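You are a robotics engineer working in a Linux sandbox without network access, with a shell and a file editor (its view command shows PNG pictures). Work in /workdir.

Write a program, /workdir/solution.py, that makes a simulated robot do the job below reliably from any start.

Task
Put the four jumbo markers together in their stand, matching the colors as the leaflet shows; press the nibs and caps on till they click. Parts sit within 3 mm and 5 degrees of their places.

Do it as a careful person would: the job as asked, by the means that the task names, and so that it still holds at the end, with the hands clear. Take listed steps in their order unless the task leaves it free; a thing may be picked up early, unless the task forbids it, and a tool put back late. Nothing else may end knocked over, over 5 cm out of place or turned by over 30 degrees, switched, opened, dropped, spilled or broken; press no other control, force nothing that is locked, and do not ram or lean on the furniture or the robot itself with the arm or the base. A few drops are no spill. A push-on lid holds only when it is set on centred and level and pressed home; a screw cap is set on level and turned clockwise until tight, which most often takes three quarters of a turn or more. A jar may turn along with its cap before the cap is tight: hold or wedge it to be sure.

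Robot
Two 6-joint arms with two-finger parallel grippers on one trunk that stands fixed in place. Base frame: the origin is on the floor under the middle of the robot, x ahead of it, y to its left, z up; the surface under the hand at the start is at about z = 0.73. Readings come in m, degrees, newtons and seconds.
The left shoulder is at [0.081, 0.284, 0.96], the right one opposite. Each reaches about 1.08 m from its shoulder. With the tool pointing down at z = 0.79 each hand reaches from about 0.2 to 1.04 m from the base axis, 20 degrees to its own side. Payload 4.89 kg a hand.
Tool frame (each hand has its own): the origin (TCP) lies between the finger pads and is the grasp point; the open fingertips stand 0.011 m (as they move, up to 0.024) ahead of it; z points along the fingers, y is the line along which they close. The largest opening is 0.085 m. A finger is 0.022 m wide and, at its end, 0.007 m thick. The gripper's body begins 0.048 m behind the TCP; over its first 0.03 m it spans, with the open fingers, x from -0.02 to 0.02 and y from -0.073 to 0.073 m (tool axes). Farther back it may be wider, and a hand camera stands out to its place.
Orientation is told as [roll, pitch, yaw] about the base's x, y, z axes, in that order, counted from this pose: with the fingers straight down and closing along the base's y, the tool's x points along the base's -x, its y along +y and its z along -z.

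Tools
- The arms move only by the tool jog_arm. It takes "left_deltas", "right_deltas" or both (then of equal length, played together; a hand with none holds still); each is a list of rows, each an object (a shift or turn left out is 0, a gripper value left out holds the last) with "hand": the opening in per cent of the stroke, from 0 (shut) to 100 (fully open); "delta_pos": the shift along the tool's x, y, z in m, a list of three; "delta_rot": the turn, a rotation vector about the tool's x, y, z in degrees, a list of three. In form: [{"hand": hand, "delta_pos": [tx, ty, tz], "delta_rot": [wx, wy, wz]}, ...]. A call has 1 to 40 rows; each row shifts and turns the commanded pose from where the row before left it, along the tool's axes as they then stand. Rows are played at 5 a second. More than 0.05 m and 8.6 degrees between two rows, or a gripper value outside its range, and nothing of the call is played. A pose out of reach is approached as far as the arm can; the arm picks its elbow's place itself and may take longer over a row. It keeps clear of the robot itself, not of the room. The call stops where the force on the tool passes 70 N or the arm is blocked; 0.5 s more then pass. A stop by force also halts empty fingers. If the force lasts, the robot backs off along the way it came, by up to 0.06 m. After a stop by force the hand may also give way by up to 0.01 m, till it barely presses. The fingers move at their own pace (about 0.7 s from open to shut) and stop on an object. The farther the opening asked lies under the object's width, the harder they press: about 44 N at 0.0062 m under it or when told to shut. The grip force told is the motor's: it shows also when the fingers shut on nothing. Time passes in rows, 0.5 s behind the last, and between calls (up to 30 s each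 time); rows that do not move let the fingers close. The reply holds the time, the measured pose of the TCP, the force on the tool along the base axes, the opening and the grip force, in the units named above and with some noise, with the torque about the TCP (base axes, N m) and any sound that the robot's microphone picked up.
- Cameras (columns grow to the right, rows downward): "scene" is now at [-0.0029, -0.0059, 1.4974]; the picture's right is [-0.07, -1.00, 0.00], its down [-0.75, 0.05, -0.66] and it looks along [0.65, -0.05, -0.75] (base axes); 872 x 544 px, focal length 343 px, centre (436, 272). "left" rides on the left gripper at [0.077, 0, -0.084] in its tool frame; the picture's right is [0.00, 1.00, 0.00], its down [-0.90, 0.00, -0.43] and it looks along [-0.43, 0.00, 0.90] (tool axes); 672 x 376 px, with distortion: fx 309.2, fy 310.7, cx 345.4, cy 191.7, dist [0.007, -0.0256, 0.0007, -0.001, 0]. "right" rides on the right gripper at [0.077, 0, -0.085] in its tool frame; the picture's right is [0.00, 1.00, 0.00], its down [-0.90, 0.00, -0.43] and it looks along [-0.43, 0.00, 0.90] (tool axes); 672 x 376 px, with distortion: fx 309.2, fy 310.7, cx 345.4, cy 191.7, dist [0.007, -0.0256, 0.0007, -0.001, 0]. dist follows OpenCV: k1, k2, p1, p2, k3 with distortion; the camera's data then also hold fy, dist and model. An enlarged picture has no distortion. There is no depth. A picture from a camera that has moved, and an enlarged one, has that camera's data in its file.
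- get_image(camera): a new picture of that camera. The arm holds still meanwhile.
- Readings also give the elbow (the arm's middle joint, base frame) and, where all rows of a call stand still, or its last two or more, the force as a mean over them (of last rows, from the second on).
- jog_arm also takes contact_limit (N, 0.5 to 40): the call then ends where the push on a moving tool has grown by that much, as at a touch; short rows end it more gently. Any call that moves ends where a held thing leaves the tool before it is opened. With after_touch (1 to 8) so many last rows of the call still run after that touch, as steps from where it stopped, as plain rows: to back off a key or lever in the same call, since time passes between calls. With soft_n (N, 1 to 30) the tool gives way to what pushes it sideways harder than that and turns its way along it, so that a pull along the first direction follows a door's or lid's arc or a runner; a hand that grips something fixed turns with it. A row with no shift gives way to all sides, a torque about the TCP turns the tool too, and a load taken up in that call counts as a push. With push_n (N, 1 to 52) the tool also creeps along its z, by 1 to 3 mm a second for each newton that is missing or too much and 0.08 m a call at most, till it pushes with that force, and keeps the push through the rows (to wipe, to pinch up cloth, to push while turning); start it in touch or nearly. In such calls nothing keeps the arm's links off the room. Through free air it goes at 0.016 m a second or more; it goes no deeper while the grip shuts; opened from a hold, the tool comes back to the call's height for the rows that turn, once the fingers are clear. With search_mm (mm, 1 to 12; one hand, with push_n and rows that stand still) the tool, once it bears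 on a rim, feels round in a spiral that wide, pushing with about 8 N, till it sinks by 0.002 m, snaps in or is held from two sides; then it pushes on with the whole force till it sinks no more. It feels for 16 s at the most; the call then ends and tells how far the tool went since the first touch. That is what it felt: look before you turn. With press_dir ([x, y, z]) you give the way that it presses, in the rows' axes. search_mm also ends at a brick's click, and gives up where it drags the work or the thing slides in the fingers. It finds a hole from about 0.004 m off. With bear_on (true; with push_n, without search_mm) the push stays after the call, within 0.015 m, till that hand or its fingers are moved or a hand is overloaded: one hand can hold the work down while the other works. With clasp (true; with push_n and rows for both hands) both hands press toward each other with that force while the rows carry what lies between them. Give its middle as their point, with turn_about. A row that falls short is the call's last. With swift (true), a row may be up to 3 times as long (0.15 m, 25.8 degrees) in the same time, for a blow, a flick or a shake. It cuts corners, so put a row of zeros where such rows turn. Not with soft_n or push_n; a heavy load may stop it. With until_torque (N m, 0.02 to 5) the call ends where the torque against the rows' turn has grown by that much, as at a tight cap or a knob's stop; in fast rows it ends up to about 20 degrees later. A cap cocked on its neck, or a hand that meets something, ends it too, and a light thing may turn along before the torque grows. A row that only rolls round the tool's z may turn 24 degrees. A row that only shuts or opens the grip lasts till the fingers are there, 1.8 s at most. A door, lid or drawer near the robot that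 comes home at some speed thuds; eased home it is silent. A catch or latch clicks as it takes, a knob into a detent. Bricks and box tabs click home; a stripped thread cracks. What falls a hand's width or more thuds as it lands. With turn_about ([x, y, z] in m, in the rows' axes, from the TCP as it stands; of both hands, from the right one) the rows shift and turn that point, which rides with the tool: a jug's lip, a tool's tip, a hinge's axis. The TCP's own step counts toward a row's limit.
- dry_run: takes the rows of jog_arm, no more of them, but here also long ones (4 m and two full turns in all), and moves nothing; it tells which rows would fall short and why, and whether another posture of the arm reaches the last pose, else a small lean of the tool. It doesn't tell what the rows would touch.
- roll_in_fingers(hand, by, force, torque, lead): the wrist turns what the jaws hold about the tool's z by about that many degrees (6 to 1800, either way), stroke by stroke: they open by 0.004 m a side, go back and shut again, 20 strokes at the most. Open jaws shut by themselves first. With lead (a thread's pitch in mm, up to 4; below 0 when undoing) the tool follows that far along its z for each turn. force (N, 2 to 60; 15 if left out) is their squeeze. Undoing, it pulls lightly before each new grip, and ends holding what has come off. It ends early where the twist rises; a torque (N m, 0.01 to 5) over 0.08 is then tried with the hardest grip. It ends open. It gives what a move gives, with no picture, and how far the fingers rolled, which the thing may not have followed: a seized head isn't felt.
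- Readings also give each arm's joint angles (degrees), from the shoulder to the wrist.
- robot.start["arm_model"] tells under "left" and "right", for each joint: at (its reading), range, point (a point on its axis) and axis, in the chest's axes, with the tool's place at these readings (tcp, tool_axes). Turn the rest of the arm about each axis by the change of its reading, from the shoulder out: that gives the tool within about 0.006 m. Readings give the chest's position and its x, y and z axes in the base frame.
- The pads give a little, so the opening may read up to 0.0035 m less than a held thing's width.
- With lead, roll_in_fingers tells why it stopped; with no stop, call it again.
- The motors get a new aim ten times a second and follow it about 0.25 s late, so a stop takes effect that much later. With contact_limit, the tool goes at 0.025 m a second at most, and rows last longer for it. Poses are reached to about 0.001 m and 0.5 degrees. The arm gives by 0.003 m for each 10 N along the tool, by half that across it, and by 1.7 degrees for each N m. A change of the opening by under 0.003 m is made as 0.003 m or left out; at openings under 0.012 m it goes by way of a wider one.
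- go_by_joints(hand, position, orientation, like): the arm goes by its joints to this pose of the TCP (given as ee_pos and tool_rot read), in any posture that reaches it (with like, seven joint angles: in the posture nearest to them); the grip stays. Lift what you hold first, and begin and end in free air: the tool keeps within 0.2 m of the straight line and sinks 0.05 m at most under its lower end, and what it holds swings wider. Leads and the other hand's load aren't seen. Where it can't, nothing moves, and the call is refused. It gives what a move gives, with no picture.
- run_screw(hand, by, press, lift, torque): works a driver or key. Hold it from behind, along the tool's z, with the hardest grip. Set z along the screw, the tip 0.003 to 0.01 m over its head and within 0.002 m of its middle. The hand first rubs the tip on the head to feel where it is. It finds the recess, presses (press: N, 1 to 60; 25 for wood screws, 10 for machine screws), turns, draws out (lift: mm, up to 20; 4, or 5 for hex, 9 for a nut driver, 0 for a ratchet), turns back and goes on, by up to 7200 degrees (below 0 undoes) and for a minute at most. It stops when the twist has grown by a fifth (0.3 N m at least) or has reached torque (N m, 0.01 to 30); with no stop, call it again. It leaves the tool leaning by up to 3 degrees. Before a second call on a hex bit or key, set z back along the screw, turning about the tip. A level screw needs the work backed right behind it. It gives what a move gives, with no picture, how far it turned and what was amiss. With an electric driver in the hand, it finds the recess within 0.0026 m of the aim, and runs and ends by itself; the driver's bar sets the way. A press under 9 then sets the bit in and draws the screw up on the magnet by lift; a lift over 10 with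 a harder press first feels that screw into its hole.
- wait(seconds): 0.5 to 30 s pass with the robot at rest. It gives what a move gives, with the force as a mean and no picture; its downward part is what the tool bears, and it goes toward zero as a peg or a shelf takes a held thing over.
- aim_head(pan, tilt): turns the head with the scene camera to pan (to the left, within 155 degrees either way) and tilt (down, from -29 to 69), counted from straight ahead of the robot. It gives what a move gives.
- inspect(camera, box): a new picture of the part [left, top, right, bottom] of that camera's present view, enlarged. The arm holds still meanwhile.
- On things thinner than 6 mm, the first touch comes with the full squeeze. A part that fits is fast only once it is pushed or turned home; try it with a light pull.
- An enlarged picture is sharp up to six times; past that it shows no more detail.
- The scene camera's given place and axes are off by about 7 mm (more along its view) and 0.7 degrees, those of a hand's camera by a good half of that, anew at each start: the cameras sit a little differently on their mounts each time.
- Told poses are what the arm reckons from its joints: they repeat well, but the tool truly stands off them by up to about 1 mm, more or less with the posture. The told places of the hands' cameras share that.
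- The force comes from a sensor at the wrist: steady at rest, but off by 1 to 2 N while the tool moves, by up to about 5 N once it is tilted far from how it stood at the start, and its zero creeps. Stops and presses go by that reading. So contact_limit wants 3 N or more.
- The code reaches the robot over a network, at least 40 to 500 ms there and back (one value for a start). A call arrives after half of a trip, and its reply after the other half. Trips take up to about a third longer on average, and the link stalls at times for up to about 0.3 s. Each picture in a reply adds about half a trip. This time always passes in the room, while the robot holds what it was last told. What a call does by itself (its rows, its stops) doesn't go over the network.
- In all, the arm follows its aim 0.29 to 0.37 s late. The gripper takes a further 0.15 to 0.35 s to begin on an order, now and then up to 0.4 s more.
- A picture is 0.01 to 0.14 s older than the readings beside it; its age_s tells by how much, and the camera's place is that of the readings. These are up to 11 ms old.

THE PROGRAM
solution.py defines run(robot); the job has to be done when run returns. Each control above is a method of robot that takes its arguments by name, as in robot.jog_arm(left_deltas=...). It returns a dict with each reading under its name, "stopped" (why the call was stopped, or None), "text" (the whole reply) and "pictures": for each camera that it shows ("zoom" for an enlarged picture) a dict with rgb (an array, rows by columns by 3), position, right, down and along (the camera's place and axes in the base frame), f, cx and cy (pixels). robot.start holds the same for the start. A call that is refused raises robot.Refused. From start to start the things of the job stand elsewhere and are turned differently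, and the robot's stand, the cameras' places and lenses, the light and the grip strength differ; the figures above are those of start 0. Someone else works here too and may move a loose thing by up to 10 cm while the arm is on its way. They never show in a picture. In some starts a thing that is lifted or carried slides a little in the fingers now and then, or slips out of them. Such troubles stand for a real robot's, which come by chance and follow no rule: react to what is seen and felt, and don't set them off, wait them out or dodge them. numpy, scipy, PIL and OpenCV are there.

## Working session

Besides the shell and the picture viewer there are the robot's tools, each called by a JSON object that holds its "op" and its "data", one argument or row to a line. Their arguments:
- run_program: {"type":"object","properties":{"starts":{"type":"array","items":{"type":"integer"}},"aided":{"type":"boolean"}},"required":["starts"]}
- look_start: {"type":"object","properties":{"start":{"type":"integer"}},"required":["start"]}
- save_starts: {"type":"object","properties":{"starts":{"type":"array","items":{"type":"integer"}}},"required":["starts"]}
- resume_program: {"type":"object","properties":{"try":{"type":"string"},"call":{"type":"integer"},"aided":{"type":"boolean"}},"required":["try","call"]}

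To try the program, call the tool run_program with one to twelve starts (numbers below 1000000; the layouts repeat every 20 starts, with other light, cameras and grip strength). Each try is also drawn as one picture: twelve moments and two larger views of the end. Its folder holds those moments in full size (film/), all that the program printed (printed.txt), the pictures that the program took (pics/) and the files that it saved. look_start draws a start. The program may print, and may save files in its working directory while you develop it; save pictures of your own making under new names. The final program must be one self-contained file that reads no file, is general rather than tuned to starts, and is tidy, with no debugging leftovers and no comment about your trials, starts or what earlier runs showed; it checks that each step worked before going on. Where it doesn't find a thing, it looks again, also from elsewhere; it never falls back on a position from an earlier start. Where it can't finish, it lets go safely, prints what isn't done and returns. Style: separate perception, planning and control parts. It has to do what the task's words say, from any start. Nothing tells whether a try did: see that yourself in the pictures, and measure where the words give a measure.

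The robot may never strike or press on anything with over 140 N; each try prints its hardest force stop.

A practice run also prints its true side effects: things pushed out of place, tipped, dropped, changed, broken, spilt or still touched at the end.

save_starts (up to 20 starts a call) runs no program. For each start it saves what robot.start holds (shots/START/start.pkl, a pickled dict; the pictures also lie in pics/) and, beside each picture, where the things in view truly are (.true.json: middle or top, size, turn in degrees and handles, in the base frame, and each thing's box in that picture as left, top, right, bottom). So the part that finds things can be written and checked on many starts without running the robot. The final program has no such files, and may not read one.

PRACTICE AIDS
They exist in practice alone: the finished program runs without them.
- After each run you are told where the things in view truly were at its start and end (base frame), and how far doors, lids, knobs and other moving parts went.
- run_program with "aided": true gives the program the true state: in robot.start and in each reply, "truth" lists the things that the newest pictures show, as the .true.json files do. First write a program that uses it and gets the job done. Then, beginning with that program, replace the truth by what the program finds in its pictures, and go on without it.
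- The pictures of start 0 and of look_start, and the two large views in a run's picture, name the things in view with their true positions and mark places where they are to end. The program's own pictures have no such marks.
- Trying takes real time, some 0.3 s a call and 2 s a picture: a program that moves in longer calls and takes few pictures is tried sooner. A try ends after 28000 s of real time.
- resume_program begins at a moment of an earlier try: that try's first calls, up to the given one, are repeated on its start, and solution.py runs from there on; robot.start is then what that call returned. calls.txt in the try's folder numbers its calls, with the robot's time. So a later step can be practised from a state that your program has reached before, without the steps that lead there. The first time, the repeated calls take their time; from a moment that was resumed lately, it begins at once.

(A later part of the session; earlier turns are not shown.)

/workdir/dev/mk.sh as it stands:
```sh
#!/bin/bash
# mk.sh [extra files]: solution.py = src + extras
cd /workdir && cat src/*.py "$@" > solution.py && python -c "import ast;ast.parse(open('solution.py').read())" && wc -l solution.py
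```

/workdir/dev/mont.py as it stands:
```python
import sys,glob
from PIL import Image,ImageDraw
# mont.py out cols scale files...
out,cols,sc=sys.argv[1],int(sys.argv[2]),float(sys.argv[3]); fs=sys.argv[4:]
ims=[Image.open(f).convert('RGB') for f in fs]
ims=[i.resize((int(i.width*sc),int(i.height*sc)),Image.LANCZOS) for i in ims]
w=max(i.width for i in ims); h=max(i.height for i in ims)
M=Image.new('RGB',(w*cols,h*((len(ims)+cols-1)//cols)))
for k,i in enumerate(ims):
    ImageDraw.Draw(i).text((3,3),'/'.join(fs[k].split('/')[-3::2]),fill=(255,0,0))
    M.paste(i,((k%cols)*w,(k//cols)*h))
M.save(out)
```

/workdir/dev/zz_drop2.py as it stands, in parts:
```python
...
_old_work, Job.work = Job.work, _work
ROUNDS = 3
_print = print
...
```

```bash
cd /workdir; cat src/e_control.py; cat dev/z_debug.py; cat dev/lg.sh
```

```text
# ======================================================================================
# Control
# ======================================================================================

GIVE_DOWN, GIVE_ASIDE = 0.35 * MM, 0.15 * MM  # how far the tool yields to a newton
ROWS_PER_CALL, STILL = 40, [{}, {}]
TOUCH = 4.5  # N


class Setback(Exception):
    """A step didn't go as planned."""


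class NoWay(Setback):
    """The arm can't get to a place; it hasn't moved."""


def crop(picture, middle, width):
    """A box within the picture and of its shape, about so many pixels wide around the middle."""
    size = np.array(picture["rgb"].shape[1::-1])
    half = size / 2 * np.clip(width / size[0], 1 / 6, 0.98)
    middle = np.clip(middle, half, size - half)
    return np.concatenate([middle - half, middle + half]).astype(int).tolist()


class Link:
    """The robot, with its latest readings and a count of the clicks that it has heard."""

    def __init__(self, robot):
        self.robot, self.readings, self.clicks = robot, robot.start, 0

    def call(self, control, **arguments):
        try:
            reply = getattr(self.robot, control)(**arguments)
        except self.robot.Refused as refusal:
            raise Setback(f"{control} was refused: {refusal}") from refusal
        if "left_ee_pos" in reply:
            self.readings = reply
        self.clicks += len(re.findall("heard:.*(?:snap|click)", reply["text"]))
        return reply

    def scene(self, middle=None, width=None):
        """The head camera's view, or the part of it around a pixel, enlarged."""
        if middle is None:
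            picture = self.call("get_image", camera="scene")["pictures"]["scene"]
        else:
            box = crop(self.robot.start["pictures"]["scene"], middle, width)
            picture = self.call("inspect", camera="scene", box=box)["pictures"]["zoom"]
        return View(picture, camera_frame(picture))


@dataclass
class Load:
    """A part in the fingers."""
    part: Sighting  # as it lay before
    grasp: Grasp
    held: Pose  # in the tool's frame


class Arm:
    """One arm with its gripper and camera."""

    def __init__(self, link, hand):
        self.link, self.hand, self.load = link, hand, None
        self.offset = np.zeros(3)  # makes its told positions agree with those of the other arm
        self.lens = link.robot.start["pictures"][hand]
        self.mount = self.tool.inverse().then(camera_frame(self.lens))

    def reading(self, name):
        return np.array(self.link.readings[f"{self.hand}_{name}"], float)

    @property
    def tool(self):
        return Frame(self.reading("ee_pos") + self.offset, turn("xyz", self.reading("tool_rot")) @ TOOL_DOWN)

    @property
    def width(self):
        return float(self.reading("width"))

    @property
    def force(self):
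        return self.reading("ft_force")

    def sunk(self, point):
        """How far the held part's foot is below this point."""
        return point[2] - self.load.held.moved_by(self.tool).foot[2]

    def spheres(self):
        return hand_spheres(min(self.width, STROKE), self.load and (self.load.grasp.kind, self.load.held))

    def rows(self, corners, step, swing, pause=STILL):
        rows, last = [], self.tool
        for corner in corners:
            for tool in line(self.hand, last, corner, step, swing):
                change, last = last.inverse().then(tool), tool
                rows.append({"delta_pos": change.origin.tolist(),
                             "delta_rot": Rotation.from_matrix(change.axes).as_rotvec(degrees=True).tolist()})
            rows += pause
        return rows

    def jog(self, rows, **options):
        """Play the rows; tells whether a touch that the options allow for has ended them."""
        for first in range(0, len(rows), ROWS_PER_CALL):
            deltas = {f"{self.hand}_deltas": rows[first:first + ROWS_PER_CALL]}
            stopped = self.link.call("jog_arm", **deltas, **options)["stopped"]
            if self.load and self.width < self.load.grasp.width - 4.5 * MM:
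                self.load = None
                raise Setback("it slipped out of the fingers")
            if stopped and not options:
                raise Setback(stopped)
            if stopped:
                return True
        return False

    def move(self, *corners, step=0.045):
        self.jog(self.rows(corners, step, 7.5))

    def settle(self, goal):
        """Move to the goal, and take out what is left of the way."""
        for _ in range(3):
            self.move(goal, step=0.02)
            error = self.tool.inverse().then(goal)
            if np.linalg.norm(error.origin) < 0.35 * MM and Rotation.from_matrix(error.axes).magnitude() < 0.005:
                break

    def travel(self, goals, obstacles, onward=np.zeros(3), opening=None):
        """Go to the first of these goals that has a free way and lets the hand shift onward; gives that goal.

        A new opening is set before the way if the fingers have room for that, else after it.
        """
        early = opening is not None and clearance(self.hand, self.tool, hand_spheres(opening), obstacles) > 6 * MM
        spheres = hand_spheres(opening) if early else self.spheres()
        for goal in goals:
            for corners in itertools.islice(routes(self.hand, self.tool, goal, spheres, obstacles), 3):
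                deltas = {f"{self.hand}_deltas": self.rows(corners + [goal.shifted(onward)], 0.1, 20, pause=[])}
                if "short" not in self.link.call("dry_run", **deltas)["text"]:
                    if early:
                        self.open(opening)
                    self.move(*corners)
                    if opening is not None and not early:
                        self.open(opening)
                    return goal
        raise NoWay("the arm has no free way there")

    def shift(self, way, step=0.02, **options):
        count = max(int(np.ceil(np.linalg.norm(way) / step)), 1)
        return self.jog([{"delta_pos": (way @ self.tool.axes / count).tolist()}] * count + STILL, **options)

    def lower(self, goal, step=3 * MM):
        """Creep to the goal; tells whether the hand touched something on the way."""
        return self.jog(self.rows([goal], step, 2), contact_limit=TOUCH)

    def land(self, goal):
        """Come down from above until the hand touches something; tells whether that happened at the goal."""
        self.settle(goal.shifted(0.022 * UP))
        return self.lower(goal.shifted(-3 * MM * UP), 1.5 * MM) and self.tool.origin[2] < goal.origin[2] + 2 * MM

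    def open(self, opening):
        if self.load or abs(self.width - opening) > 1.5 * MM:
            self.load = None
            self.jog([{"hand": float(np.clip(100 * opening / STROKE, 0, 100))}])

    def shut(self):
        self.jog([{"hand": 0}])

    def relief(self, anchor, rest):
        """The sideways step that keeps the tool over the anchor and yields to what pushes it aside."""
        return 0.5 * (anchor - self.tool.origin + GIVE_ASIDE * (self.force - rest)) * (1, 1, 0)

    def feed(self, depth, most, rest):
        """Go down by `depth`, but only until something clicks or the push has grown to `most`."""
        clicks, anchor, free = self.link.clicks, self.tool.origin, (self.force - rest)[2] < 2
        bottom = anchor[2] - depth
        for _ in range(25):
            push, left = (self.force - rest)[2], self.tool.origin[2] - bottom
            if push > most or left < 0.4 * MM or self.link.clicks > clicks:
                break
            if free and left > 3 * MM:
                self.shift(self.relief(self.tool.origin, rest) - left * UP, 2 * MM, contact_limit=TOUCH)
                anchor, free = self.tool.origin, False
            else:
                step = np.clip((most - push) * GIVE_DOWN, MM, 2.5 * MM)
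                self.shift(self.relief(anchor, rest) - step * UP)
                free = (self.force - rest)[2] < 2 and self.tool.origin[2] - bottom < left - step / 2

    def ease(self, rest):
        """Take the push off again."""
        anchor = self.tool.origin
        for _ in range(8):
            push = (self.force - rest)[2]
            if push < 2.5:
                break
            self.shift(self.relief(anchor, rest) + min(push * GIVE_DOWN, 4 * MM) * UP)

    def wrench(self):
        """The force on the tool and the torque about it, as a mean of a few readings at rest."""
        readings = []
        for _ in range(3):
            self.link.call("wait", seconds=0.5)
            readings.append([self.force, self.reading("torque")])
        return np.mean(readings, axis=0)

    def touch_point(self, rest, level):
        """Where on this level the tool bears, going by how its wrench has changed."""
        force, torque = self.wrench() - rest
        force[2], drop = max(force[2], 1), level - self.tool.origin[2]
        return self.tool.origin + (np.cross(UP, torque) + drop * force) / force[2]

    def look(self, target, width):
        """An enlarged view, about so wide at the target, with the fingers left aside."""
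        tool, lens = self.tool, self.lens
        camera = tool.then(self.mount)
        local = camera.to_local(target)
        box = crop(lens, (lens["cx"], lens["cy"]) + lens["f"] * local[:2] / local[2], lens["f"] * width / local[2])
        picture = self.link.call("inspect", camera=self.hand, box=box)["pictures"]["zoom"]
        return View(picture, camera).without(hulls=tool.to_world(finger_points(min(self.width, STROKE))))


# ---------------- dev wrapper (not part of the final program)
import time as _time, pickle as _pickle, traceback as _tb
np.set_printoptions(precision=1, suppress=True, linewidth=200)
_D = dict(job=None, n=0, calls=0, truth={}, views={}, depth=0, tag='')
def _log(*a):
    t = _D['job'].link.readings['t'] if _D['job'] else 0
    with open('log.txt', 'a') as f: print(f"{t:6.1f} #{_D['calls']:<4}", *a, file=f)
_NAMES = dict(barrel='jumbo barrel', core='ink core', nib='jumbo nib', cap='jumbo cap')
def _true(name, colour):
    return _D['truth'].get(f'{colour} {_NAMES[name]}')
def _err(name, colour, pose):
    t = _true(name, colour)
    return '' if t is None or t['call'] < _D['calls'] - 1 else f"err {(pose.at(KINDS[name].length / 2) - t['centre']) * 1000} tilt {t['tilt']}"
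def _b(p): return _D['job'].board.frame.to_local(p) * 1000
def _ps(pose): return f"{_b(pose.foot)} az {azimuth(pose.axis):.0f} lean {angle_between(pose.axis, UP):.1f}"
def _wrap(owner, name, after=None, before=None):
    old = getattr(owner, name) if owner else globals()[name]
    def new(*a, **k):
        if before: before(*a, **k)
        r = old(*a, **k)
        if after: after(r, *a, **k)
        return r
    setattr(owner, name, new) if owner else globals().__setitem__(name, new)
def _called(r, link, control, **k):
    _D['calls'] += 1
    t = r.get('truth')
    if t is not None and r.get('pictures'):
        for x in (t['things'] if isinstance(t, dict) else t): _D['truth'][x['name']] = dict(x, call=_D['calls'])
    extra = [l[:150] for l in r['text'].split('\n') if not l.startswith(('left', 'right', 'chest', 'head', 't:', 'truth'))]
    if control == 'dry_run':
        if 'short' in r['text']: _log('  dry', r['text'][:200])
    elif control == 'jog_arm':
        h = 'left' if 'left_deltas' in k else 'right'
        if _D['depth'] or r['stopped'] or extra:
            a = _D['job'].arms[h]
            _log('   ', h[0], _b(a.tool.origin) if _D['job'].board else '', tool_angles(a.tool.axes), 'F', a.force, 'w %.1f' % (a.width * 1000), [x[:6] for x in k if 'deltas' not in x], (r['stopped'] or '')[:70].replace('the force on the tool changed', 'touch'), [e for e in extra if not e.startswith('stopped')])
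_wrap(Link, 'call', _called)
def _looked(v, arm, target, width):
    v.n = _D['calls']; _D['views'][v.n] = dict(camera=(v.camera.origin, v.camera.axes), tool=(arm.tool.origin, arm.tool.axes), width=arm.width, hand=arm.hand)
_wrap(Arm, 'look', _looked)
def _draw(tag, views, models):
    for v in views:
        im = np.clip(v.rgb, 0, 255) / 255; im = (im ** 0.7 * 255).astype(np.uint8).copy()
        im[cv2.morphologyEx(v.hidden.astype(np.uint8), cv2.MORPH_GRADIENT, np.ones((2, 2))) > 0] = (255, 128, 0)
        for pieces, pose in models:
            p, n = colour_edges(v, pieces, pose)
            for u in v.project(p)[::2]: cv2.circle(im, tuple(np.round(u * 16).astype(int)), 10, (255, 255, 255), -1, cv2.LINE_AA, 4)
        cv2.putText(im, f'{v.n} {tag}', (5, 20), 0, 0.6, (255, 255, 0), 2)
        cv2.imwrite(f'o_{v.n:04d}_{tag.split()[0]}.jpg', im[..., ::-1], [1, 85])
def _deep(d):
    def f(*a, **k): _D['depth'] += d
    return f
for _n in ('feed', 'ease'):
    _wrap(Arm, _n, _deep(-1), lambda arm, *a, _n=_n: (_log('  ' + _n, *[np.round(x, 4) for x in a]), _deep(1)()))
_wrap(Job, '__init__', lambda r, job, robot: _D.update(job=job))
_wrap(Job, 'find_board', lambda r, job: _log('board', job.board.frame.origin * 1000, job.board.yaw))
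_wrap(None, 'calibrate', lambda r, s, *a: _log('cal', [len(o) for _, _, o in s], r[0].origin * 1000, r[1].origin * 1000, 'res %.2f' % (r[2] * 1000)))
def _noted(seen, job, view):
    _log(' seen', view.n, '; '.join(f"{c[0]}{n[:2]} {p.share:.2f}" for (n, c), p in seen.items()))
    for (n, c), p in seen.items():
        t = _true(n, c)
        if t and np.linalg.norm(p.pose.at(KINDS[n].length / 2) - t['centre']) > 0.005: _log('   !! wrong', n, c, _ps(p.pose), _err(n, c, p.pose))
    _draw('seen', [view], [(KINDS[n].pieces, p.pose) for (n, c), p in seen.items()])
_wrap(Job, 'note_parts', _noted)
def _oriented(p, views, parts, board):
    k = KINDS[p.name]
    hol = [(v.n, e, np.round(np.array(hollowness(v, p.colour, q), float), 2).item()) for v in views for e, q in (('foot', p.pose), ('head', p.pose.flipped(k.length))) if angle_between(v.camera.origin - q.foot, -q.axis) < 75] if p.name == 'cap' else ''
    _log(' orient', p.colour, p.name, _ps(p.pose), '%.2f' % p.share, _err(p.name, p.colour, p.pose), hol); _draw('orient', views, [(k.pieces, p.pose)])
    _D.setdefault('orient', []).append(([v.n for v in views], p.name, p.colour, p.pose.foot, p.pose.axis))
_wrap(None, 'orient', _oriented)
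def _refined(p, views, part, board, level=0):
    if len(views) == 1 and part.share:
        _log(' refine', views[0].n, _ps(p.pose), 'moved', (p.pose.at(KINDS[p.name].grip) - part.pose.at(KINDS[p.name].grip)) * 1000, '%.2f' % p.share, _err(p.name, p.colour, p.pose)); _draw('ready', views, [(KINDS[p.name].pieces, p.pose)])
_wrap(None, 'refine', _refined)
_wrap(Job, 'pick', lambda r, job, p, g: _log(' picked w %.1f g %.0f' % (job.arm.width * 1000, job.arm.reading('grasp_force'))), lambda job, p, g: _log(' pick', job.arm.hand, f'w {g.width*1000:.0f} play {g.play*1000:.0f} h {g.height*1000:.0f} yaw {g.yaw:.0f} tilt {g.tilt:.0f} roll {g.roll}'))
def _inhand(r, view, tool, colour, kind, held):
    name = [n for n in KINDS if KINDS[n] is kind][0]; w = r[0].moved_by(tool); o = held.moved_by(tool)
    _log(' held', view.n, 'foot change', (w.foot - o.foot) * 1000, 'axis', np.degrees(w.axis - o.axis), '%.2f' % r[1], _err(name, colour, w)); _draw('held', [view], [(kind.pieces, w)])
_wrap(None, 'pose_in_hand', _inhand)
def _marked(r, views, colour, step, exp):
    m = KINDS[STEPS[step]].mouth
    _log(' target', views[-1].n, _b(r[0].at(m)), 'change', (r[0].at(m) - exp.at(m)) * 1000, 'lean', np.degrees(r[0].axis[:2]), '%.2f' % r[1]); _draw('target', views, [(marker_pieces(step), r[0])])
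_wrap(None, 'marker_pose', _marked)
def _seated(r, views, colour, name, exp):
    k = KINDS[name]; t = _true(name, colour)
    _log(' seating', views[0].n, _b(r[0].foot), 'lean', np.degrees(r[0].axis[:2]), 'proud', None if r[1] is None else round(r[1] * 1000, 2), 'true', t and (round((t['centre'][2] - k.length / 2 - k.seat - 0.777) * 1000, 1), t['tilt']))
    _draw('seating', views, [(marker_pieces(STEPS.index(name) + 1), Pose(r[0].at(r[1] or 0), r[0].axis))])
_wrap(None, 'seating', _seated)
_wrap(Job, 'assemble', None, lambda job, n, c, a: (_D.update(depth=0), _log('==', c, n, a)))
_wrap(Job, 'lay_down', lambda r, job: _log(' laid down'))
_wrap(Job, 'press_home', None, lambda job, *a: _log(' top press'))
_wrap(Setback, '__init__', None, lambda s, *a: _log('noway' if isinstance(s, NoWay) else 'SETBACK', *a[:not isinstance(s, NoWay)]))
_wrap(Arm, 'touch_point', lambda r, arm, rest, level: _log(' rim', (r - arm.load.held.moved_by(arm.tool).foot) * 1000, 'foot', _b(arm.load.held.moved_by(arm.tool).foot)))
_run = run
def run(robot):
    t0 = _time.process_time()
    try: _run(robot)
    except Exception: _log('CRASH', _tb.format_exc()); print('CRASH', _tb.format_exc()[-300:])
    finally:
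        _log('end cpu %.0f' % (_time.process_time() - t0))
        j = _D['job']
        _pickle.dump(dict(views=_D['views'], orient=_D.get('orient'), board=j.board and (j.board.frame.origin, j.board.frame.axes, j.board.slots)), open('dbg.pkl', 'wb'))
_wrap(Job, 'make_room', None, lambda job, p: _log(' make_room', job.board.neighbours(p)))
_wrap(Job, 'nudge', lambda r, job, p: (_deep(-1)(), _log(' rolled', r)), lambda job, p: (_deep(1)(), _log(' roll_out', _ps(p.pose))))
_wrap(None, 'leaflet_foot', lambda r, *a: (_log('leaflet', None if r is None else _b(r)[:, :2].ravel()), _D.update(leaflet=r)))
#!/bin/bash
# lg.sh try from to : compact log between sim times
awk -v a=${2:-0} -v b=${3:-99999} '$1>=a && $1<=b' /workdir/runs/$1/log.txt | grep -v "seen \|!! wrong" | grep -v "^ *[0-9.]* #[0-9]* *[lr] \[\|  ease\|  feed" | tr -s ' ' | cut -c1-${4:-170}
```

```bash
cd /workdir; sed -i 's/^ROUNDS = 3/ROUNDS = 6/' dev/zz_drop2.py; dev/mk.sh dev/z_debug.py dev/zz_drop2.py; python dev/mont.py /tmp/m.png 3 0.8 runs/042_start412/o_0418*.jpg runs/042_start412/o_0421*.jpg runs/042_start412/o_0424*.jpg; grep -n "#41[0-9] \|#42[0-9] " runs/042_start412/log.txt | cut -c1-200
```

```text
1994 solution.py
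231: 705.0 #415   seating 412 [ 0.1 28.   0.2] lean [0.4 0.3] proud None true (-52.0, 90)
232: 708.5 #418   seen 418 pca 0.98; pco 0.97; yca 1.00; yni 0.99; yco 0.85; gca 0.94; gco 0.96; bca 1.00; bco 0.93
233: 708.5 #418     !! wrong core yellow [-104.2 -293.1  -30.1] az 54 lean 0.4 err [ 38.6 -20.2  38.4] tilt 90
234: 719.8 #424   seen 421 
235: 719.8 #424   seen 424 yca 1.00; yni 0.93
236: 719.8 #424   orient yellow core [-114.  -301.4  -21.4] az 17 lean 13.7 0.11 err [ 38.7 -25.6  45.9] tilt 90 
237: 719.8 #424  SETBACK it isn't where it was seen before
238: 726.6 #427  end cpu 53
```

View /tmp/m.png

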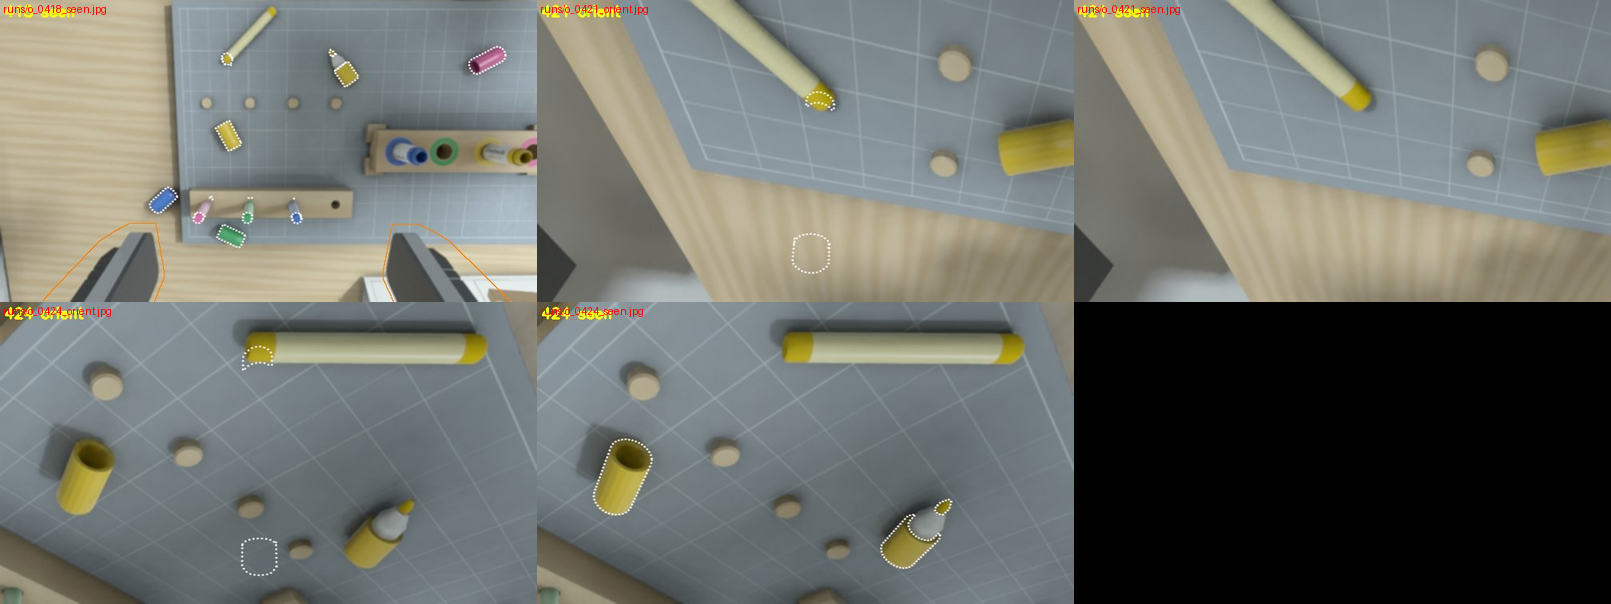

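```bash
cd /workdir; cat src/c_see.py; sed -n 1,120p src/a_head.py
```

```text
CELL, WALL, HEAP = 0.01, 0.9, 0.07  # the clutter map's cell; how high a wall and a heap of cloth are
MAP_LOW, MAP_HIGH = np.array([-0.18, -0.9]), np.array([0.6, 0.9])


@dataclass
class Sighting:
    name: str
    colour: str
    pose: Pose
    share: float  # of its edges that the pictures confirm


def overlap(view, colour, pieces, pose):
    """How well the model matches the colour in and around it: from 0 to 1, and in pixels explained."""
    outlines = silhouettes(view, pieces, pose)
    corners = np.concatenate([pixels for _, pixels, _ in outlines])
    halo = int(4 * MM * view.scale(pose.foot)) + 1
    low = np.clip(corners.min(axis=0) - halo, 0, view.size).astype(int)
    high = np.clip(corners.max(axis=0) + halo + 1, 0, view.size).astype(int)
    window = np.s_[low[1]:high[1], low[0]:high[0]]
    tint, shown = view.tint(colour)[window], ~view.hidden[window]
    if tint.size == 0:
        return 0.0, 0.0
    labels = np.zeros(tint.shape, np.uint8)
    for coloured, pixels, _ in outlines:
        paint(labels, pixels - low, COLOURED if coloured else PALE)
    inside, pale = (labels == COLOURED) & shown, labels == PALE
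    tint = np.where(pale, np.maximum(2 * tint - 1, 0) * min(1, inside.sum() / (pale.sum() + 1)), tint)
    around = (cv2.dilate(labels, np.ones((2 * halo + 1,) * 2)) > 0) & shown & ~inside
    right, wrong = tint[inside].sum(), (1 - tint[inside]).sum() + tint[around].sum()
    return right / (right + wrong + 1), right - wrong / 2


def resting_poses(view, kind, pixel, board):
    """Poses at rest (in a rack, lying or on end) that put a coloured end of the part at this pixel."""
    if kind.racked:
        head = view.on_level(pixel, board.level(MAT_LEVEL) + kind.length - 0.006)
        hole = board.nearest_hole(head)
        if np.linalg.norm((hole - head)[:2]) < 0.015:
            yield Pose(hole, UP)
    for _, circles in (kind.pieces[0], kind.pieces[-1]) if kind.racked else kind.pieces[:1]:
        height = (circles[0][0] + circles[-1][0]) / 2 * MM
        ways = [(heading(a), kind.radius) for a in range(0, 360, 6 if kind.racked else 12)]
        ways += [(UP, height), (-UP, kind.length - height)]
        for (axis, over), level in itertools.product(ways, (STAND[4], RACK_LEVEL, MAT_LEVEL, TABLE_LEVEL)):
            pose = Pose(view.on_level(pixel, board.level(level) + over) - height * axis, axis)
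            floors = [board.floor(pose.at(kind.length / 2), margin) for margin in (-4 * MM, 6 * MM)]
            if level in (floors[0], min(floors[1], MAT_LEVEL)):
                yield pose


def shown_pieces(kind, pose, board):
    """A part's pieces, less what a rack hides of them."""
    if board.in_rack(pose):
        return clip_pieces(kind.pieces, 0, (RACK_LEVEL - MAT_LEVEL) / MM + 0.5, np.inf)
    return kind.pieces


def find_parts(view, colour, board):
    """The loose parts of this colour in the view, the clearest first."""
    guesses = []
    for pixel, name in itertools.product(colour_patches(view, colour, board), board.still_loose(colour)):
        kind = KINDS[name]
        for pose in likeliest(view, colour, kind, list(resting_poses(view, kind, pixel, board)), board):
            guess = refine([view], Sighting(name, colour, pose, 0), board)
            match, area = overlap(view, colour, shown_pieces(kind, pose, board), guess.pose)
            if match + board.in_rack(pose) / 4 > 0.5 and guess.share > 0.5 and board.has_room(kind, guess.pose):
                guesses.append((area * guess.share * (1 + board.in_rack(pose)), guess))
    found = []
    for _, guess in sorted(guesses, key=lambda item: -item[0]):
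        if not any(guess.name == other.name or clash(view, guess, other) for other in found):
            found.append(guess)
    return found


def likeliest(view, colour, kind, poses, board):
    """The few of these poses that are worth a fit: the best matches among those that differ much."""
    matches = [overlap(view, colour, shown_pieces(kind, pose, board), pose)[0] + board.in_rack(pose) / 4
               for pose in poses]
    chosen, least = [], 0.35
    for index in np.argsort(matches)[::-1]:
        pose = poses[index]
        if len(chosen) == 3 or matches[index] < least:
            break
        new = all(pose.axis @ other.axis < 0.5 or abs(pose.foot[2] - other.foot[2]) > 0.01 for other in chosen)
        if new and board.has_room(kind, pose):
            chosen.append(pose)
            least = max(least, 0.7 * matches[index])
    return chosen


def colour_patches(view, colour, board):
    """The middle pixels of the patches of a colour that may belong to a part."""
    scale = view.scale(view.on_level(view.size / 2, board.level(MAT_LEVEL)))
    glint, pixels = np.ones((2 * int(2.5 * MM * scale) + 1,) * 2), []
    for least in (0.5, 0.85):  # a core's body is faintly tinted, and may join its two ends
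        mask = ((view.tint(colour) > least) & ~view.hidden).astype(np.uint8)
        mask = cv2.morphologyEx(cv2.morphologyEx(mask, cv2.MORPH_OPEN, np.ones((3, 3))), cv2.MORPH_CLOSE, glint)
        _, _, stats, middles = cv2.connectedComponentsWithStats(mask)
        for pixel, count in zip(middles[1:], stats[1:, cv2.CC_STAT_AREA]):
            point = view.on_level(pixel, board.level(MAT_LEVEL))
            new = all(np.linalg.norm(pixel - other) > 0.012 * scale for other in pixels)
            if new and 40 < count / (view.scale(point) * MM) ** 2 < 3000 and not board.is_cluttered(point):
                pixels.append(pixel)
    return pixels


def in_full_view(view, part):
    spine = part.pose.at(np.linspace(0, KINDS[part.name].length, 5)[:, None])
    if not view.shows(spine, border=KINDS[part.name].radius * view.scale(spine[2])).all():
        return False
    return not view.hidden[tuple(view.project(spine).astype(int).T[::-1])].any()


def clash(view, a, b):
    """Whether two sightings explain the same patch of the picture."""
    def spine(sighting):
        return view.project(sighting.pose.at(np.linspace(0.1, 0.9, 12)[:, None] * KINDS[sighting.name].length))
    gap = np.linalg.norm(spine(a)[:, None] - spine(b), axis=2).min()
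    return gap < 7 * MM * view.scale(a.pose.foot)


def hollowness(view, colour, pose):
    """From 0 for a cap's flat top to 1 for its mouth, which is darker than the rim beyond it; None if unseen."""
    spokes, toward = CIRCLE @ basis(pose.axis).T, unit(view.camera.origin - pose.foot)
    radii = np.arange(0, 10.6, 0.5)
    pixels = view.project(pose.foot + spokes[spokes @ toward < 0.15, None] * radii[:, None] * MM)
    light = np.log(sample(view.rgb, pixels).max(axis=2) + 4)
    tint = sample(np.maximum(view.tint(colour), view.darkness()) * ~view.hidden, pixels)
    inside, rim = radii < 6.2, (radii > 6.8) & (tint > 0.7 * np.minimum(tint[:, :1], 0.8))
    usable = (tint[:, inside].min(axis=1) > 0.15) & rim.any(axis=1)
    if toward @ pose.axis > -0.35 or usable.mean() < 0.5:
        return None
    rise = np.where(rim, light, 0).max(axis=1) - light[:, inside].min(axis=1)
    return np.clip(np.median(rise[usable]) / 0.25, 0, 1)


def refine(views, part, board, level=0.7):
    """The sighting as these views have it; `level` (mm, degrees) is how far it may be off its floor."""
    kind = KINDS[part.name]
    lean = (level,) * 3 if abs(part.pose.axis[2]) > 0.95 else (15, 15, level)
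    prior = Prior(part.pose, (6, 6, level), lean, kind.grip)
    pose, share = fit(views, part.colour, shown_pieces(kind, part.pose, board), prior, (3.5 + level) * MM)
    return Sighting(part.name, part.colour, pose, share)


def orient(views, sightings, board):
    """The best joint fit to several views, from these sightings of one part and their reverses."""
    name, colour, scored = sightings[0].name, sightings[0].colour, []
    kind = KINDS[name]
    sleeve = NECK[0] if name == "nib" else kind.length
    for level, penalty in ((0.7, 0), (8, 0.25)):  # it lies flat, or leans on something
        for pose in [pose for part in sightings for pose in (part.pose, part.pose.flipped(sleeve))]:
            guess = refine(views, Sighting(name, colour, pose, 0), board, level)
            score = guess.share + np.mean([overlap(view, colour, kind.pieces, guess.pose)[0] for view in views])
            if name == "core":  # its two ends are alike
                score += guess.pose.axis[2] / 20
            if name == "cap":
                ends = [hollowness(view, colour, guess.pose) for view in views]
                score += max([end for end in ends if end is not None], default=0.5) / 2
            scored.append((score - penalty, guess))
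        if max(guess.share for _, guess in scored) > 0.75:
            break
    return max(scored, key=lambda item: item[0])[1]


def pose_in_hand(view, tool, colour, kind, held):
    """Where a held part is in the tool's frame: it may have slid or turned between the pads."""
    def edge_count(pose):
        return len(colour_edges(view, kind.pieces, pose)[0]) + 1

    def attempt(pose, across, lean, reach):
        axes = tool.axes @ np.column_stack([np.cross([0, 1, 0], pose.axis), [0, 1, 0], pose.axis])
        prior = Prior(pose.moved_by(tool), (across, 0.5, 4), (lean, 0.7, lean), kind.grip, axes)
        pose, share = fit([view], colour, kind.pieces, prior, reach, shaded=True)
        return pose, share * min(1, 1.2 * edge_count(pose) / edge_count(held.moved_by(tool)))

    best = attempt(held, 0.8, 2, 3 * MM)
    for swing, across, along in itertools.product((0, 12, -12, 25, -25), (0, 6, -6), (0, -6, 6, -12)):
        if best[1] > 0.7:
            break
        axis = turn("y", swing) @ held.axis
        point = held.at(kind.grip + along * MM) + across * MM * np.cross([0, 1, 0], held.axis)
        other = attempt(Pose(point - kind.grip * axis, axis), 4, 8, 5 * MM)
        best = other if other[1] > best[1] + 0.15 else best
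    return best[0].moved_by(tool.inverse()), best[1]


def marker_pose(views, colour, steps_done, expected):
    """Where a marker stands, from the parts that it has so far."""
    prior = Prior(expected, (2, 2, 1.5), (1.5,) * 3, marker_top(steps_done) / 2)
    return fit(views, colour, marker_pieces(steps_done), prior, shaded=True)


def seating(views, colour, name, expected):
    """The marker's pose and how far its topmost part stands proud of its seat; None if that isn't there."""
    kind, step = KINDS[name], STEPS.index(name)
    joint = joint_height(kind)
    upper = clip_pieces(kind.pieces, kind.seat / MM, joint, np.inf)
    lower = RING + clip_pieces(marker_pieces(step), 0, 0, joint)
    above = [(clip_pieces(marker_pieces(step + 1), 0, joint - 1, joint + 12), expected)]
    prior = Prior(expected, (1.5, 1.5, 0.7), (1.5,) * 3)
    marker, _ = fit([view.without(above) for view in views], colour, lower, prior)
    views = [view.without([(clip_pieces(marker_pieces(step + 1), 0, joint - 3, joint + 3), marker)]) for view in views]
    best, best_share = None, 0.5
    for guess in (0, 5 * MM, 10 * MM, 16 * MM):
        prior = Prior(Pose(marker.at(guess), marker.axis), (0.6, 0.6, 5), (1.5,) * 3, joint * MM)
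        pose, share = fit(views, colour, upper, prior, 3 * MM)
        if share > best_share:
            best, best_share = pose, share + 0.05
    return marker, None if best is None else (best.foot - marker.foot) @ marker.axis


def clutter_heights(view, stand):
    """How high the things around the board rise over each cell of a grid on the table."""
    def beyond_mat(points):
        x, y = points[..., 0], points[..., 1]
        return np.max([MAT[0] - x, x - MAT[1], MAT[2] - y, y - MAT[3]], axis=0)

    grid = level_grid(MAP_LOW, MAP_HIGH, TABLE_LEVEL, CELL)
    pixels, x = view.project(stand.to_world(grid)), grid[..., 0]
    r, g, b = cv2.split(sample(view.rgb, pixels) + 4)
    warmth, yellowness = np.log(r / b), np.log(g / b) - 1.5 * np.log(r / g)
    raised = stand.to_local(view.on_level(pixels, stand.origin[2] + MAT_LEVEL))
    beyond = np.minimum(beyond_mat(grid), beyond_mat(raised))
    rim = (beyond > 0.02) & (beyond < 0.045) & (x < 0)
    wood, mat = np.median(warmth[rim]), np.median(warmth[beyond < -0.03])
    cloth = solid_patches((yellowness > np.median(yellowness[rim]) + 0.25) & (beyond > 0.008), 3, 0.008)
    glare = np.interp(r, (225, 255), (0.35, 0.6))  # wood loses its colour where it is overlit
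    pale = (warmth < np.maximum(wood - glare * (wood - mat), 0.04)) & (beyond > 0.008)
    walls = ndimage.binary_opening((pale | ~view.shows(stand.to_world(grid))).mean(axis=0) > 0.85, np.ones(3))
    heights = (solid_patches(pale & (x > MAT[1]), 7, 0.004) | walls) * WALL
    for row in range(1, len(heights)):  # a card leans back from its foot; a wall runs on from the front
        heights[row] = np.minimum(heights[row], heights[row - 1] + np.where(heights[row - 1], 2, 0.5) * CELL)
    return np.maximum(heights, np.minimum(1.5 * CELL * ndimage.distance_transform_edt(cloth), HEAP))


def leaflet_foot(views, stand):
    """The two ends of the line along which the leaflet stands on the table; None if that doesn't show."""
    grid = level_grid((MAT[1] + 6 * MM, -0.4), (MAT[1] + 0.17, 0.4), TABLE_LEVEL, MM)
    points, edge = stand.to_world(grid), np.zeros(grid.shape[:2], bool)
    for view in views:
        pixels = view.project(points)
        r, _, b = cv2.split(sample(view.rgb, pixels) + 4)
        paling = -ndimage.gaussian_filter(np.log(r / b), (1.5, 2), order=(1, 0))  # from wood to paper
        shown = ndimage.binary_erosion(view.shows(points) & (sample(np.uint8(view.hidden), pixels) == 0), iterations=4)
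        edge |= shown & (paling > 0.03) & (paling == ndimage.maximum_filter1d(paling, 7, axis=0))
    x, y, _ = grid[edge].T
    best = np.zeros(len(x), bool)
    for slope in np.arange(-0.3, 0.3, 0.004) if edge.any() else ():
        offsets = np.round((x - slope * y) / MM).astype(int)
        near = np.abs(offsets - np.convolve(np.bincount(offsets), np.ones(3), "same").argmax()) <= 2
        best = near if near.sum() > best.sum() else best
    if best.sum() < 200:
        return None
    best = max((best & (y >= start) & (y < start + LEAFLET_WIDTH) for start in y[best]), key=np.sum)
    ends = np.percentile(y[best], (1, 99)) + (-5 * MM, 5 * MM)
    return stand.to_world([(np.polyval(np.polyfit(y[best], x[best], 1), end), end, TABLE_LEVEL) for end in ends])


def solid_patches(mask, width, area):
    """The mask's large patches, with their holes filled and without what is under `width` cells wide."""
    mask = cv2.morphologyEx(mask.astype(np.uint8), cv2.MORPH_CLOSE, np.ones((3, 3)))
    mask = cv2.morphologyEx(ndimage.binary_fill_holes(mask).astype(np.uint8), cv2.MORPH_OPEN, np.ones((width,) * 2))
    patches, _ = ndimage.label(mask)
    return (patches > 0) & (np.bincount(patches.ravel())[patches] * CELL ** 2 > area)

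"""Put four jumbo markers together in their stand: barrels, ink cores, nibs, caps.

The file has five parts: the kit's dimensions, perception, planning, control and the job.
Lengths are in metres and angles in degrees, in the robot's base frame unless said otherwise.
"""
import collections
import contextlib
import copy
import itertools
import re
from dataclasses import dataclass, replace

import cv2
import numpy as np
from scipy import ndimage
from scipy.optimize import least_squares
from scipy.spatial.transform import Rotation

# ======================================================================================
# The kit, and a little geometry
# ======================================================================================

MM = 0.001
UP = np.array([0.0, 0.0, 1.0])
HANDS = {"left": 1, "right": -1}
COLOURS = ("pink", "yellow", "green", "blue")
STEPS = ("barrel", "core", "nib", "cap")  # the leaflet's order


@dataclass
class Kind:
    """A kind of part: a solid of revolution, and how it goes into its marker."""
    pieces: list  # convex pieces from foot to head: (is coloured, [(height, radius), ...] in mm)
    grip: float  # height over the foot at which it is held
    seat: float  # height of its foot over the stand's top when it is in place
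    mouth: float  # the same, when it rests on the rim that it has to pass
    clicks: bool
    release: float = 0.0  # how far short of its seat the fingers have to let go of it

    @property
    def length(self):
        return self.pieces[-1][1][-1][0] * MM

    @property
    def racked(self):
        return not self.clicks

    @property
    def radius(self):
        return max(r for _, circles in self.pieces for _, r in circles) * MM

    @property
    def widest(self):
        """The heights between which it has its full radius."""
        heights = [h * MM for _, circles in self.pieces for h, r in circles if r * MM == self.radius]
        return heights[0], heights[-1]


KINDS = {
    "barrel": Kind([(True, [(0, 9), (1, 10), (30, 10)]), (False, [(30, 10), (70, 10)]),
                    (True, [(70, 10), (78, 10)]), (True, [(78, 7.5), (85, 7.5)])],
                   grip=0.070, seat=-0.025, mouth=0.0, clicks=False),
    "core": Kind([(True, [(0, 4), (1.5, 5.2), (8.8, 5.2)]), (False, [(8.8, 5.2), (79.2, 5.2)]),
                  (True, [(79.2, 5.2), (86.5, 5.2), (88, 4)])],
                 grip=0.080, seat=-0.017, mouth=0.060, clicks=False, release=0.009),
    "nib": Kind([(True, [(0, 10), (24, 10)]), (False, [(24, 7.5), (30, 7.5), (40, 3.6)]),
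                 (True, [(40, 2.6), (44, 2.6), (48, 1)])],
                grip=0.012, seat=0.053, mouth=0.060, clicks=True),
    "cap": Kind([(True, [(0, 10), (32, 10), (34, 8.5)])],
                grip=0.018, seat=0.077, mouth=0.083, clicks=True),
}
NECK, NECK_RADIUS = (0.024, 0.030), 0.0075  # the nib's white neck above its sleeve
RING_RADIUS, RING_HEIGHT, HOLE_RADIUS, PITCH = 0.018, 0.0006, 0.0105, 0.056
RING = [(True, [(RING_HEIGHT / MM, RING_RADIUS / MM)])]

# The board that carries the stand, measured from the middle of the stand's top.
TABLE_LEVEL, MAT_LEVEL, RACK_LEVEL = -0.047, -0.030, -0.006
TABLE = (-2.0, 2.0, -2.0, 2.0, TABLE_LEVEL)  # x from, x to, y from, y to, top
MAT = (-0.185, 0.135, -0.370, 0.370, MAT_LEVEL)
STAND = (-0.026, 0.026, -0.112, 0.112, 0.0)
STOPS = [(-0.033, 0.033, 0.096, 0.120, MAT_LEVEL + 0.011), (-0.033, 0.033, -0.120, -0.096, MAT_LEVEL + 0.011)]
RACKS = [(0.052, 0.088, 0.140, 0.350, RACK_LEVEL), (0.052, 0.088, -0.350, -0.140, RACK_LEVEL)]
ROW = [side * (0.161 + k * PITCH) for side in (1, -1) for k in range(4)]
RACK_X, PEG_X, PEG_RADIUS, PEG_HEIGHT = 0.070, -0.060, 0.007, 0.005
LEAFLET_WIDTH, LEAFLET_LEAN = 0.42, 30  # the leaflet is a tent card behind the board
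TABLE_HINT = 0.73  # about where the table is, until the hands' cameras have measured it


def unit(v):
    return v / np.linalg.norm(v, axis=-1, keepdims=True)


def turn(axis, degrees):
    return Rotation.from_euler(axis, degrees, degrees=True).as_matrix()


def heading(degrees):
    return turn("z", degrees)[:, 0]


def azimuth(v):
    return np.degrees(np.arctan2(v[1], v[0]))


def wrap(degrees):
    return (degrees + 180.0) % 360.0 - 180.0


def angle_between(a, b):
    return np.degrees(np.arccos(np.clip(unit(a) @ unit(b), -1, 1)))


def basis(axis):
    """Columns x, y, z with z along the axis and y level."""
    side = np.cross(UP, axis)
    y = unit(side) if np.linalg.norm(side) > 1e-3 else unit(np.cross(axis, [1.0, 0, 0]))
    return np.column_stack([np.cross(y, axis), y, axis])


@dataclass
```

```bash
cd /workdir; cat src/b_see.py | sed -n 1,175p; cat dev/load.py
```

```text
# ======================================================================================
# Perception
# ======================================================================================

PLAIN, COLOURED, PALE = 0, 1, 2
CIRCLE = np.array([(np.cos(a), np.sin(a), 0) for a in np.linspace(0, 2 * np.pi, 36, endpoint=False)])


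def camera_frame(picture):
    u, _, vt = np.linalg.svd(np.column_stack([picture[k] for k in ("right", "down", "along")]))
    return Frame(np.array(picture["position"], float), u @ vt)


class View:
    """An undistorted picture, the frame of its camera, and a mask of the pixels to leave aside."""

    def __init__(self, picture, camera):
        self.rgb = cv2.GaussianBlur(picture["rgb"].astype(np.float32), (0, 0), 0.8)
        self.camera = camera
        self.hidden = np.zeros(self.rgb.shape[:2], bool)
        self.f = picture["f"]
        self.centre = np.array([picture["cx"], picture["cy"]]) - 0.5
        self.size = np.array(self.rgb.shape[1::-1])
        self.tints = {}

    def without(self, solids=(), hulls=()):
        """This view with more left aside: solids as (pieces, pose), and the hulls of sets of points."""
        mask = np.zeros(self.hidden.shape, np.uint8)
        for pieces, pose in solids:
            for _, pixels, _ in silhouettes(self, pieces, pose):
                paint(mask, pixels, 1)
        for points in hulls:
            paint(mask, cv2.convexHull(self.project(points).astype(np.float32))[:, 0], 1)
        view = copy.copy(self)
        view.hidden = self.hidden | (cv2.dilate(mask, np.ones((7, 7))) > 0)
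        return view

    def project(self, points):
        local = self.camera.to_local(points)
        return self.centre + self.f * local[..., :2] / np.maximum(local[..., 2:], 0.005)

    def shows(self, points, border=0):
        pixels = self.project(points)
        return np.all((pixels >= border) & (pixels <= self.size - 1 - border), axis=-1)

    def on_level(self, pixels, z):
        """Where the rays through these pixels meet the level z."""
        flat = (np.asarray(pixels, float) - self.centre) / self.f
        rays = np.concatenate([flat, np.ones_like(flat[..., :1])], axis=-1) @ self.camera.axes.T
        return self.camera.origin + rays * (z - self.camera.origin[2]) / np.minimum(rays[..., 2:], -0.01)

    def scale(self, point):
        """Pixels to the metre at this point."""
        return self.f / max(self.camera.to_local(point)[2], 0.02)

    def tint(self, colour):
        """How clearly each pixel has the colour, from 0 to 1, whatever its brightness."""
        if colour not in self.tints:
            r, g, b = cv2.split(self.rgb)
            lead = {"pink": np.minimum(r - g, r + b - 2 * g), "yellow": g - b - np.abs(r - g),
                    "green": g - np.maximum(r, b), "blue": b - np.maximum(r, g)}[colour]
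            self.tints[colour] = np.clip((lead / (self.rgb.max(axis=2) + 10) - 0.1) / 0.35, 0, 1)
        return self.tints[colour]

    def darkness(self):
        return np.clip((45 - self.rgb.max(axis=2)) / 25, 0, 1)


def sample(image, pixels):
    grid = np.asarray(pixels, np.float32).reshape(len(pixels), -1, 2)
    values = cv2.remap(image, grid, None, cv2.INTER_LINEAR, borderMode=cv2.BORDER_REPLICATE)
    return values.reshape(np.shape(pixels)[:-1] + image.shape[2:])


def silhouettes(view, pieces, pose):
    """Each piece's outline as (is coloured, pixels, points), the farthest piece first."""
    axes, eye = basis(pose.axis), (view.camera.origin - pose.foot) @ pose.axis / MM
    outlines = []
    for coloured, circles in sorted(pieces, key=lambda p: -max(p[1][0][0] - eye, eye - p[1][-1][0])):
        points = pose.foot + np.concatenate([CIRCLE * r + UP * h for h, r in circles]) * MM @ axes.T
        pixels = view.project(points)
        hull = cv2.convexHull(pixels.astype(np.float32), returnPoints=False)[:, 0]
        outlines.append((coloured, pixels[hull], points[hull]))
    return outlines


def paint(canvas, pixels, value):
    cv2.fillConvexPoly(canvas, np.round(np.clip(pixels, -5000, 5000) * 16).astype(np.int32), value, shift=4)


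def colour_edges(view, pieces, pose):
    """Points where the model's colour ends, with the picture's normals that lead out of it."""
    labels = np.zeros(view.rgb.shape[:2], np.uint8)
    spacing = max(2.0, 0.8 * MM * view.scale(pose.foot))
    points, normals = [], []
    for coloured, pixels, corners in silhouettes(view, pieces, pose):
        paint(labels, pixels, COLOURED if coloured else PLAIN)
        sides = np.roll(pixels, -1, axis=0) - pixels
        run = np.concatenate([[0], np.cumsum(np.linalg.norm(sides, axis=1) + 1e-9)])
        place = np.interp(np.arange(0, run[-1], max(spacing, run[-1] / 400)), run, np.arange(len(run)))
        side, share = place.astype(int), (place % 1)[:, None]
        points.append(corners[side] * (1 - share) + np.roll(corners, -1, axis=0)[side] * share)
        normals.append(unit(sides[side][:, ::-1] * (1, -1) + 1e-12))
    points, normals = np.concatenate(points), np.concatenate(normals)
    shown = view.shows(points, border=4)
    points, normals = points[shown], normals[shown]
    pixels = view.project(points)
    inner, outer = (labels[tuple(np.round(pixels + k * normals).astype(int).T[::-1])] for k in (-1.8, 1.8))
    edge = (inner != outer) & ~view.hidden[tuple(np.round(pixels).astype(int).T[::-1])]
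    return points[edge], (normals * np.where(inner == COLOURED, 1, -1)[:, None])[edge]


def seek_edges(view, tint, points, normals, reach):
    """How far along each normal the colour really ends (pixels), and whether it clearly does."""
    scale = view.scale(points.mean(axis=0))
    width, span = int(np.clip(0.8 * MM * scale, 2, 5)), int(max(3, reach * scale))
    steps = np.arange(-span - width, span + width + 1)
    pixels = view.project(points)
    line = sample(tint, pixels[:, None] + steps[:, None] * normals[:, None])
    kernel = np.concatenate([np.ones(width), [0], -np.ones(width)]) / width
    drop = ndimage.correlate1d(line, kernel, axis=1)[:, width:-width]
    steps = steps[width:-width]
    best = np.argmax(drop * (1 - 0.4 * (steps / span) ** 2), axis=1)
    fine = steps[best][:, None] + np.arange(-2.5, 2.6, 0.5)
    colours = sample(view.rgb, pixels[:, None] + fine[..., None] * normals[:, None])
    change = np.square(np.diff(colours, axis=1)).sum(axis=2) ** 2 + 1e-6
    offsets = ((fine[:, 1:] - 0.25) * change).sum(axis=1) / change.sum(axis=1)
    return offsets, drop[np.arange(len(best)), best] > 0.2


@dataclass
class Prior:
    """What is known of a pose beforehand: the spread of a point on its axis, and of its lean."""
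    pose: Pose
    spread: tuple  # mm, along the three axes
    lean: tuple  # degrees, toward the three axes
    height: float = 0.0
    axes: np.ndarray = None

    def equations(self, pose):
        """Weighted rows and misfits for a step (shift in mm, turn about the prior's point in degrees)."""
        axes = np.eye(3) if self.axes is None else self.axes
        rows = np.zeros((6, 6))
        rows[:3, :3] = axes.T
        rows[3:, 3:] = np.cross(pose.axis, axes.T)
        misfit = np.concatenate([(self.pose.at(self.height) - pose.at(self.height)) @ axes / MM,
                                 np.degrees((self.pose.axis - pose.axis) @ axes)])
        weights = 1 / np.array(self.spread + self.lean, float)
        return rows * weights[:, None], misfit * weights


def fit(views, colour, pieces, prior, reach=4 * MM, shaded=False):
    """Fit a model to the edges of its colour; gives the pose and the share of edges confirmed."""
    pose, share = prior.pose, 0.0
    tints = [np.maximum(v.tint(colour), v.darkness()) if shaded else v.tint(colour) for v in views]
    for span in np.repeat(np.geomspace(reach, 0.8 * MM, 4), 2):
        pivot = pose.at(prior.height)
        rows, misfits, slack, expected = [], [], [], 0
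        for view, tint in zip(views, tints):
            points, normals = colour_edges(view, pieces, pose)
            expected += len(points)
            if len(points) < 6:
                continue
            offsets, clear = seek_edges(view, tint, points, normals, span)
            local = view.camera.to_local(points)
            slope = np.column_stack([normals, -(normals * local[:, :2]).sum(axis=1) / local[:, 2]])
            slope = slope @ view.camera.axes.T
            pixel = local[:, 2] / view.f / MM
            swing = np.radians(np.cross((points - pivot) / MM, slope))
            rows.append(np.column_stack([slope, swing, pixel])[clear])
            misfits.append((offsets * pixel)[clear])
            slack.append(np.maximum(0.5, 1.2 * pixel)[clear])
        if sum(map(len, rows)) < 6:
            return pose, 0.0
import sys,json,glob,types,pickle,numpy as np,cv2,time
from PIL import Image
src=''.join(open(f).read() for f in sorted(glob.glob('/workdir/src/*.py')))
open('/tmp/sol.py','w').write(src); sys.path.insert(0,'/tmp'); sys.dont_write_bytecode=True
import sol
from sol import *
def pic(png,meta=None):
    d=dict(meta or json.load(open(png[:-4]+'.json')))
    for k in ('position','right','down','along'): d[k]=np.array(d[k],float)
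    d['rgb']=np.array(Image.open(png).convert('RGB')); return d
class Try:
    def __init__(s,d):
        s.d=d; s.p=pickle.load(open(d+'/dbg.pkl','rb')); o,a,sl=s.p['board']
        p=pic(sorted(glob.glob(d+'/pics/*_scene.png'))[-1]); v=View(p,camera_frame(p)); st,_=stand_from_rings(next(find_rings(v,0.777)))
        s.files=dict(zip(sorted(s.p['views']),sorted(glob.glob(d+'/pics/*_zoom.png'),key=lambda f:int(f.split('/')[-1].split('_')[0]))[-len(s.p['views']):]))
        s.heights=clutter_heights(v,st); s.board=Board(Frame(o,a),sl,s.heights)
    def tool(s,n): return Frame(*s.p['views'][n]['tool'])
    def view(s,n):
        m=s.p['views'][n]; v=View(pic(s.files[n]),Frame(*m['camera'])); v.n=n
        return v.without(hulls=s.tool(n).to_world(finger_points(min(m['width'],STROKE))))
def show(v,models,tag=''):
    im=((np.clip(v.rgb,0,255)/255)**0.7*255).astype(np.uint8).copy()
    im[cv2.morphologyEx(v.hidden.astype(np.uint8),cv2.MORPH_GRADIENT,np.ones((2,2)))>0]=(255,128,0)
    for pieces,pose in models:
        for u in v.project(colour_edges(v,pieces,pose)[0])[::2]: cv2.circle(im,tuple(np.round(u*16).astype(int)),10,(255,255,255),-1,cv2.LINE_AA,4)
    cv2.putText(im,f'{v.n} {tag}',(5,20),0,0.6,(255,255,0),2); return im
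def montage(ims,cols,sc=0.7,out='/tmp/m.png'):
    ims=[cv2.resize(i,None,fx=sc,fy=sc,interpolation=cv2.INTER_AREA) for i in ims]
    h=max(i.shape[0] for i in ims); w=max(i.shape[1] for i in ims)
    M=np.zeros((h*((len(ims)+cols-1)//cols),w*cols,3),np.uint8)
    for k,i in enumerate(ims): M[k//cols*h:k//cols*h+i.shape[0],k%cols*w:k%cols*w+i.shape[1]]=i
    Image.fromarray(M).save(out)
np.set_printoptions(precision=1,suppress=True,linewidth=170)
```

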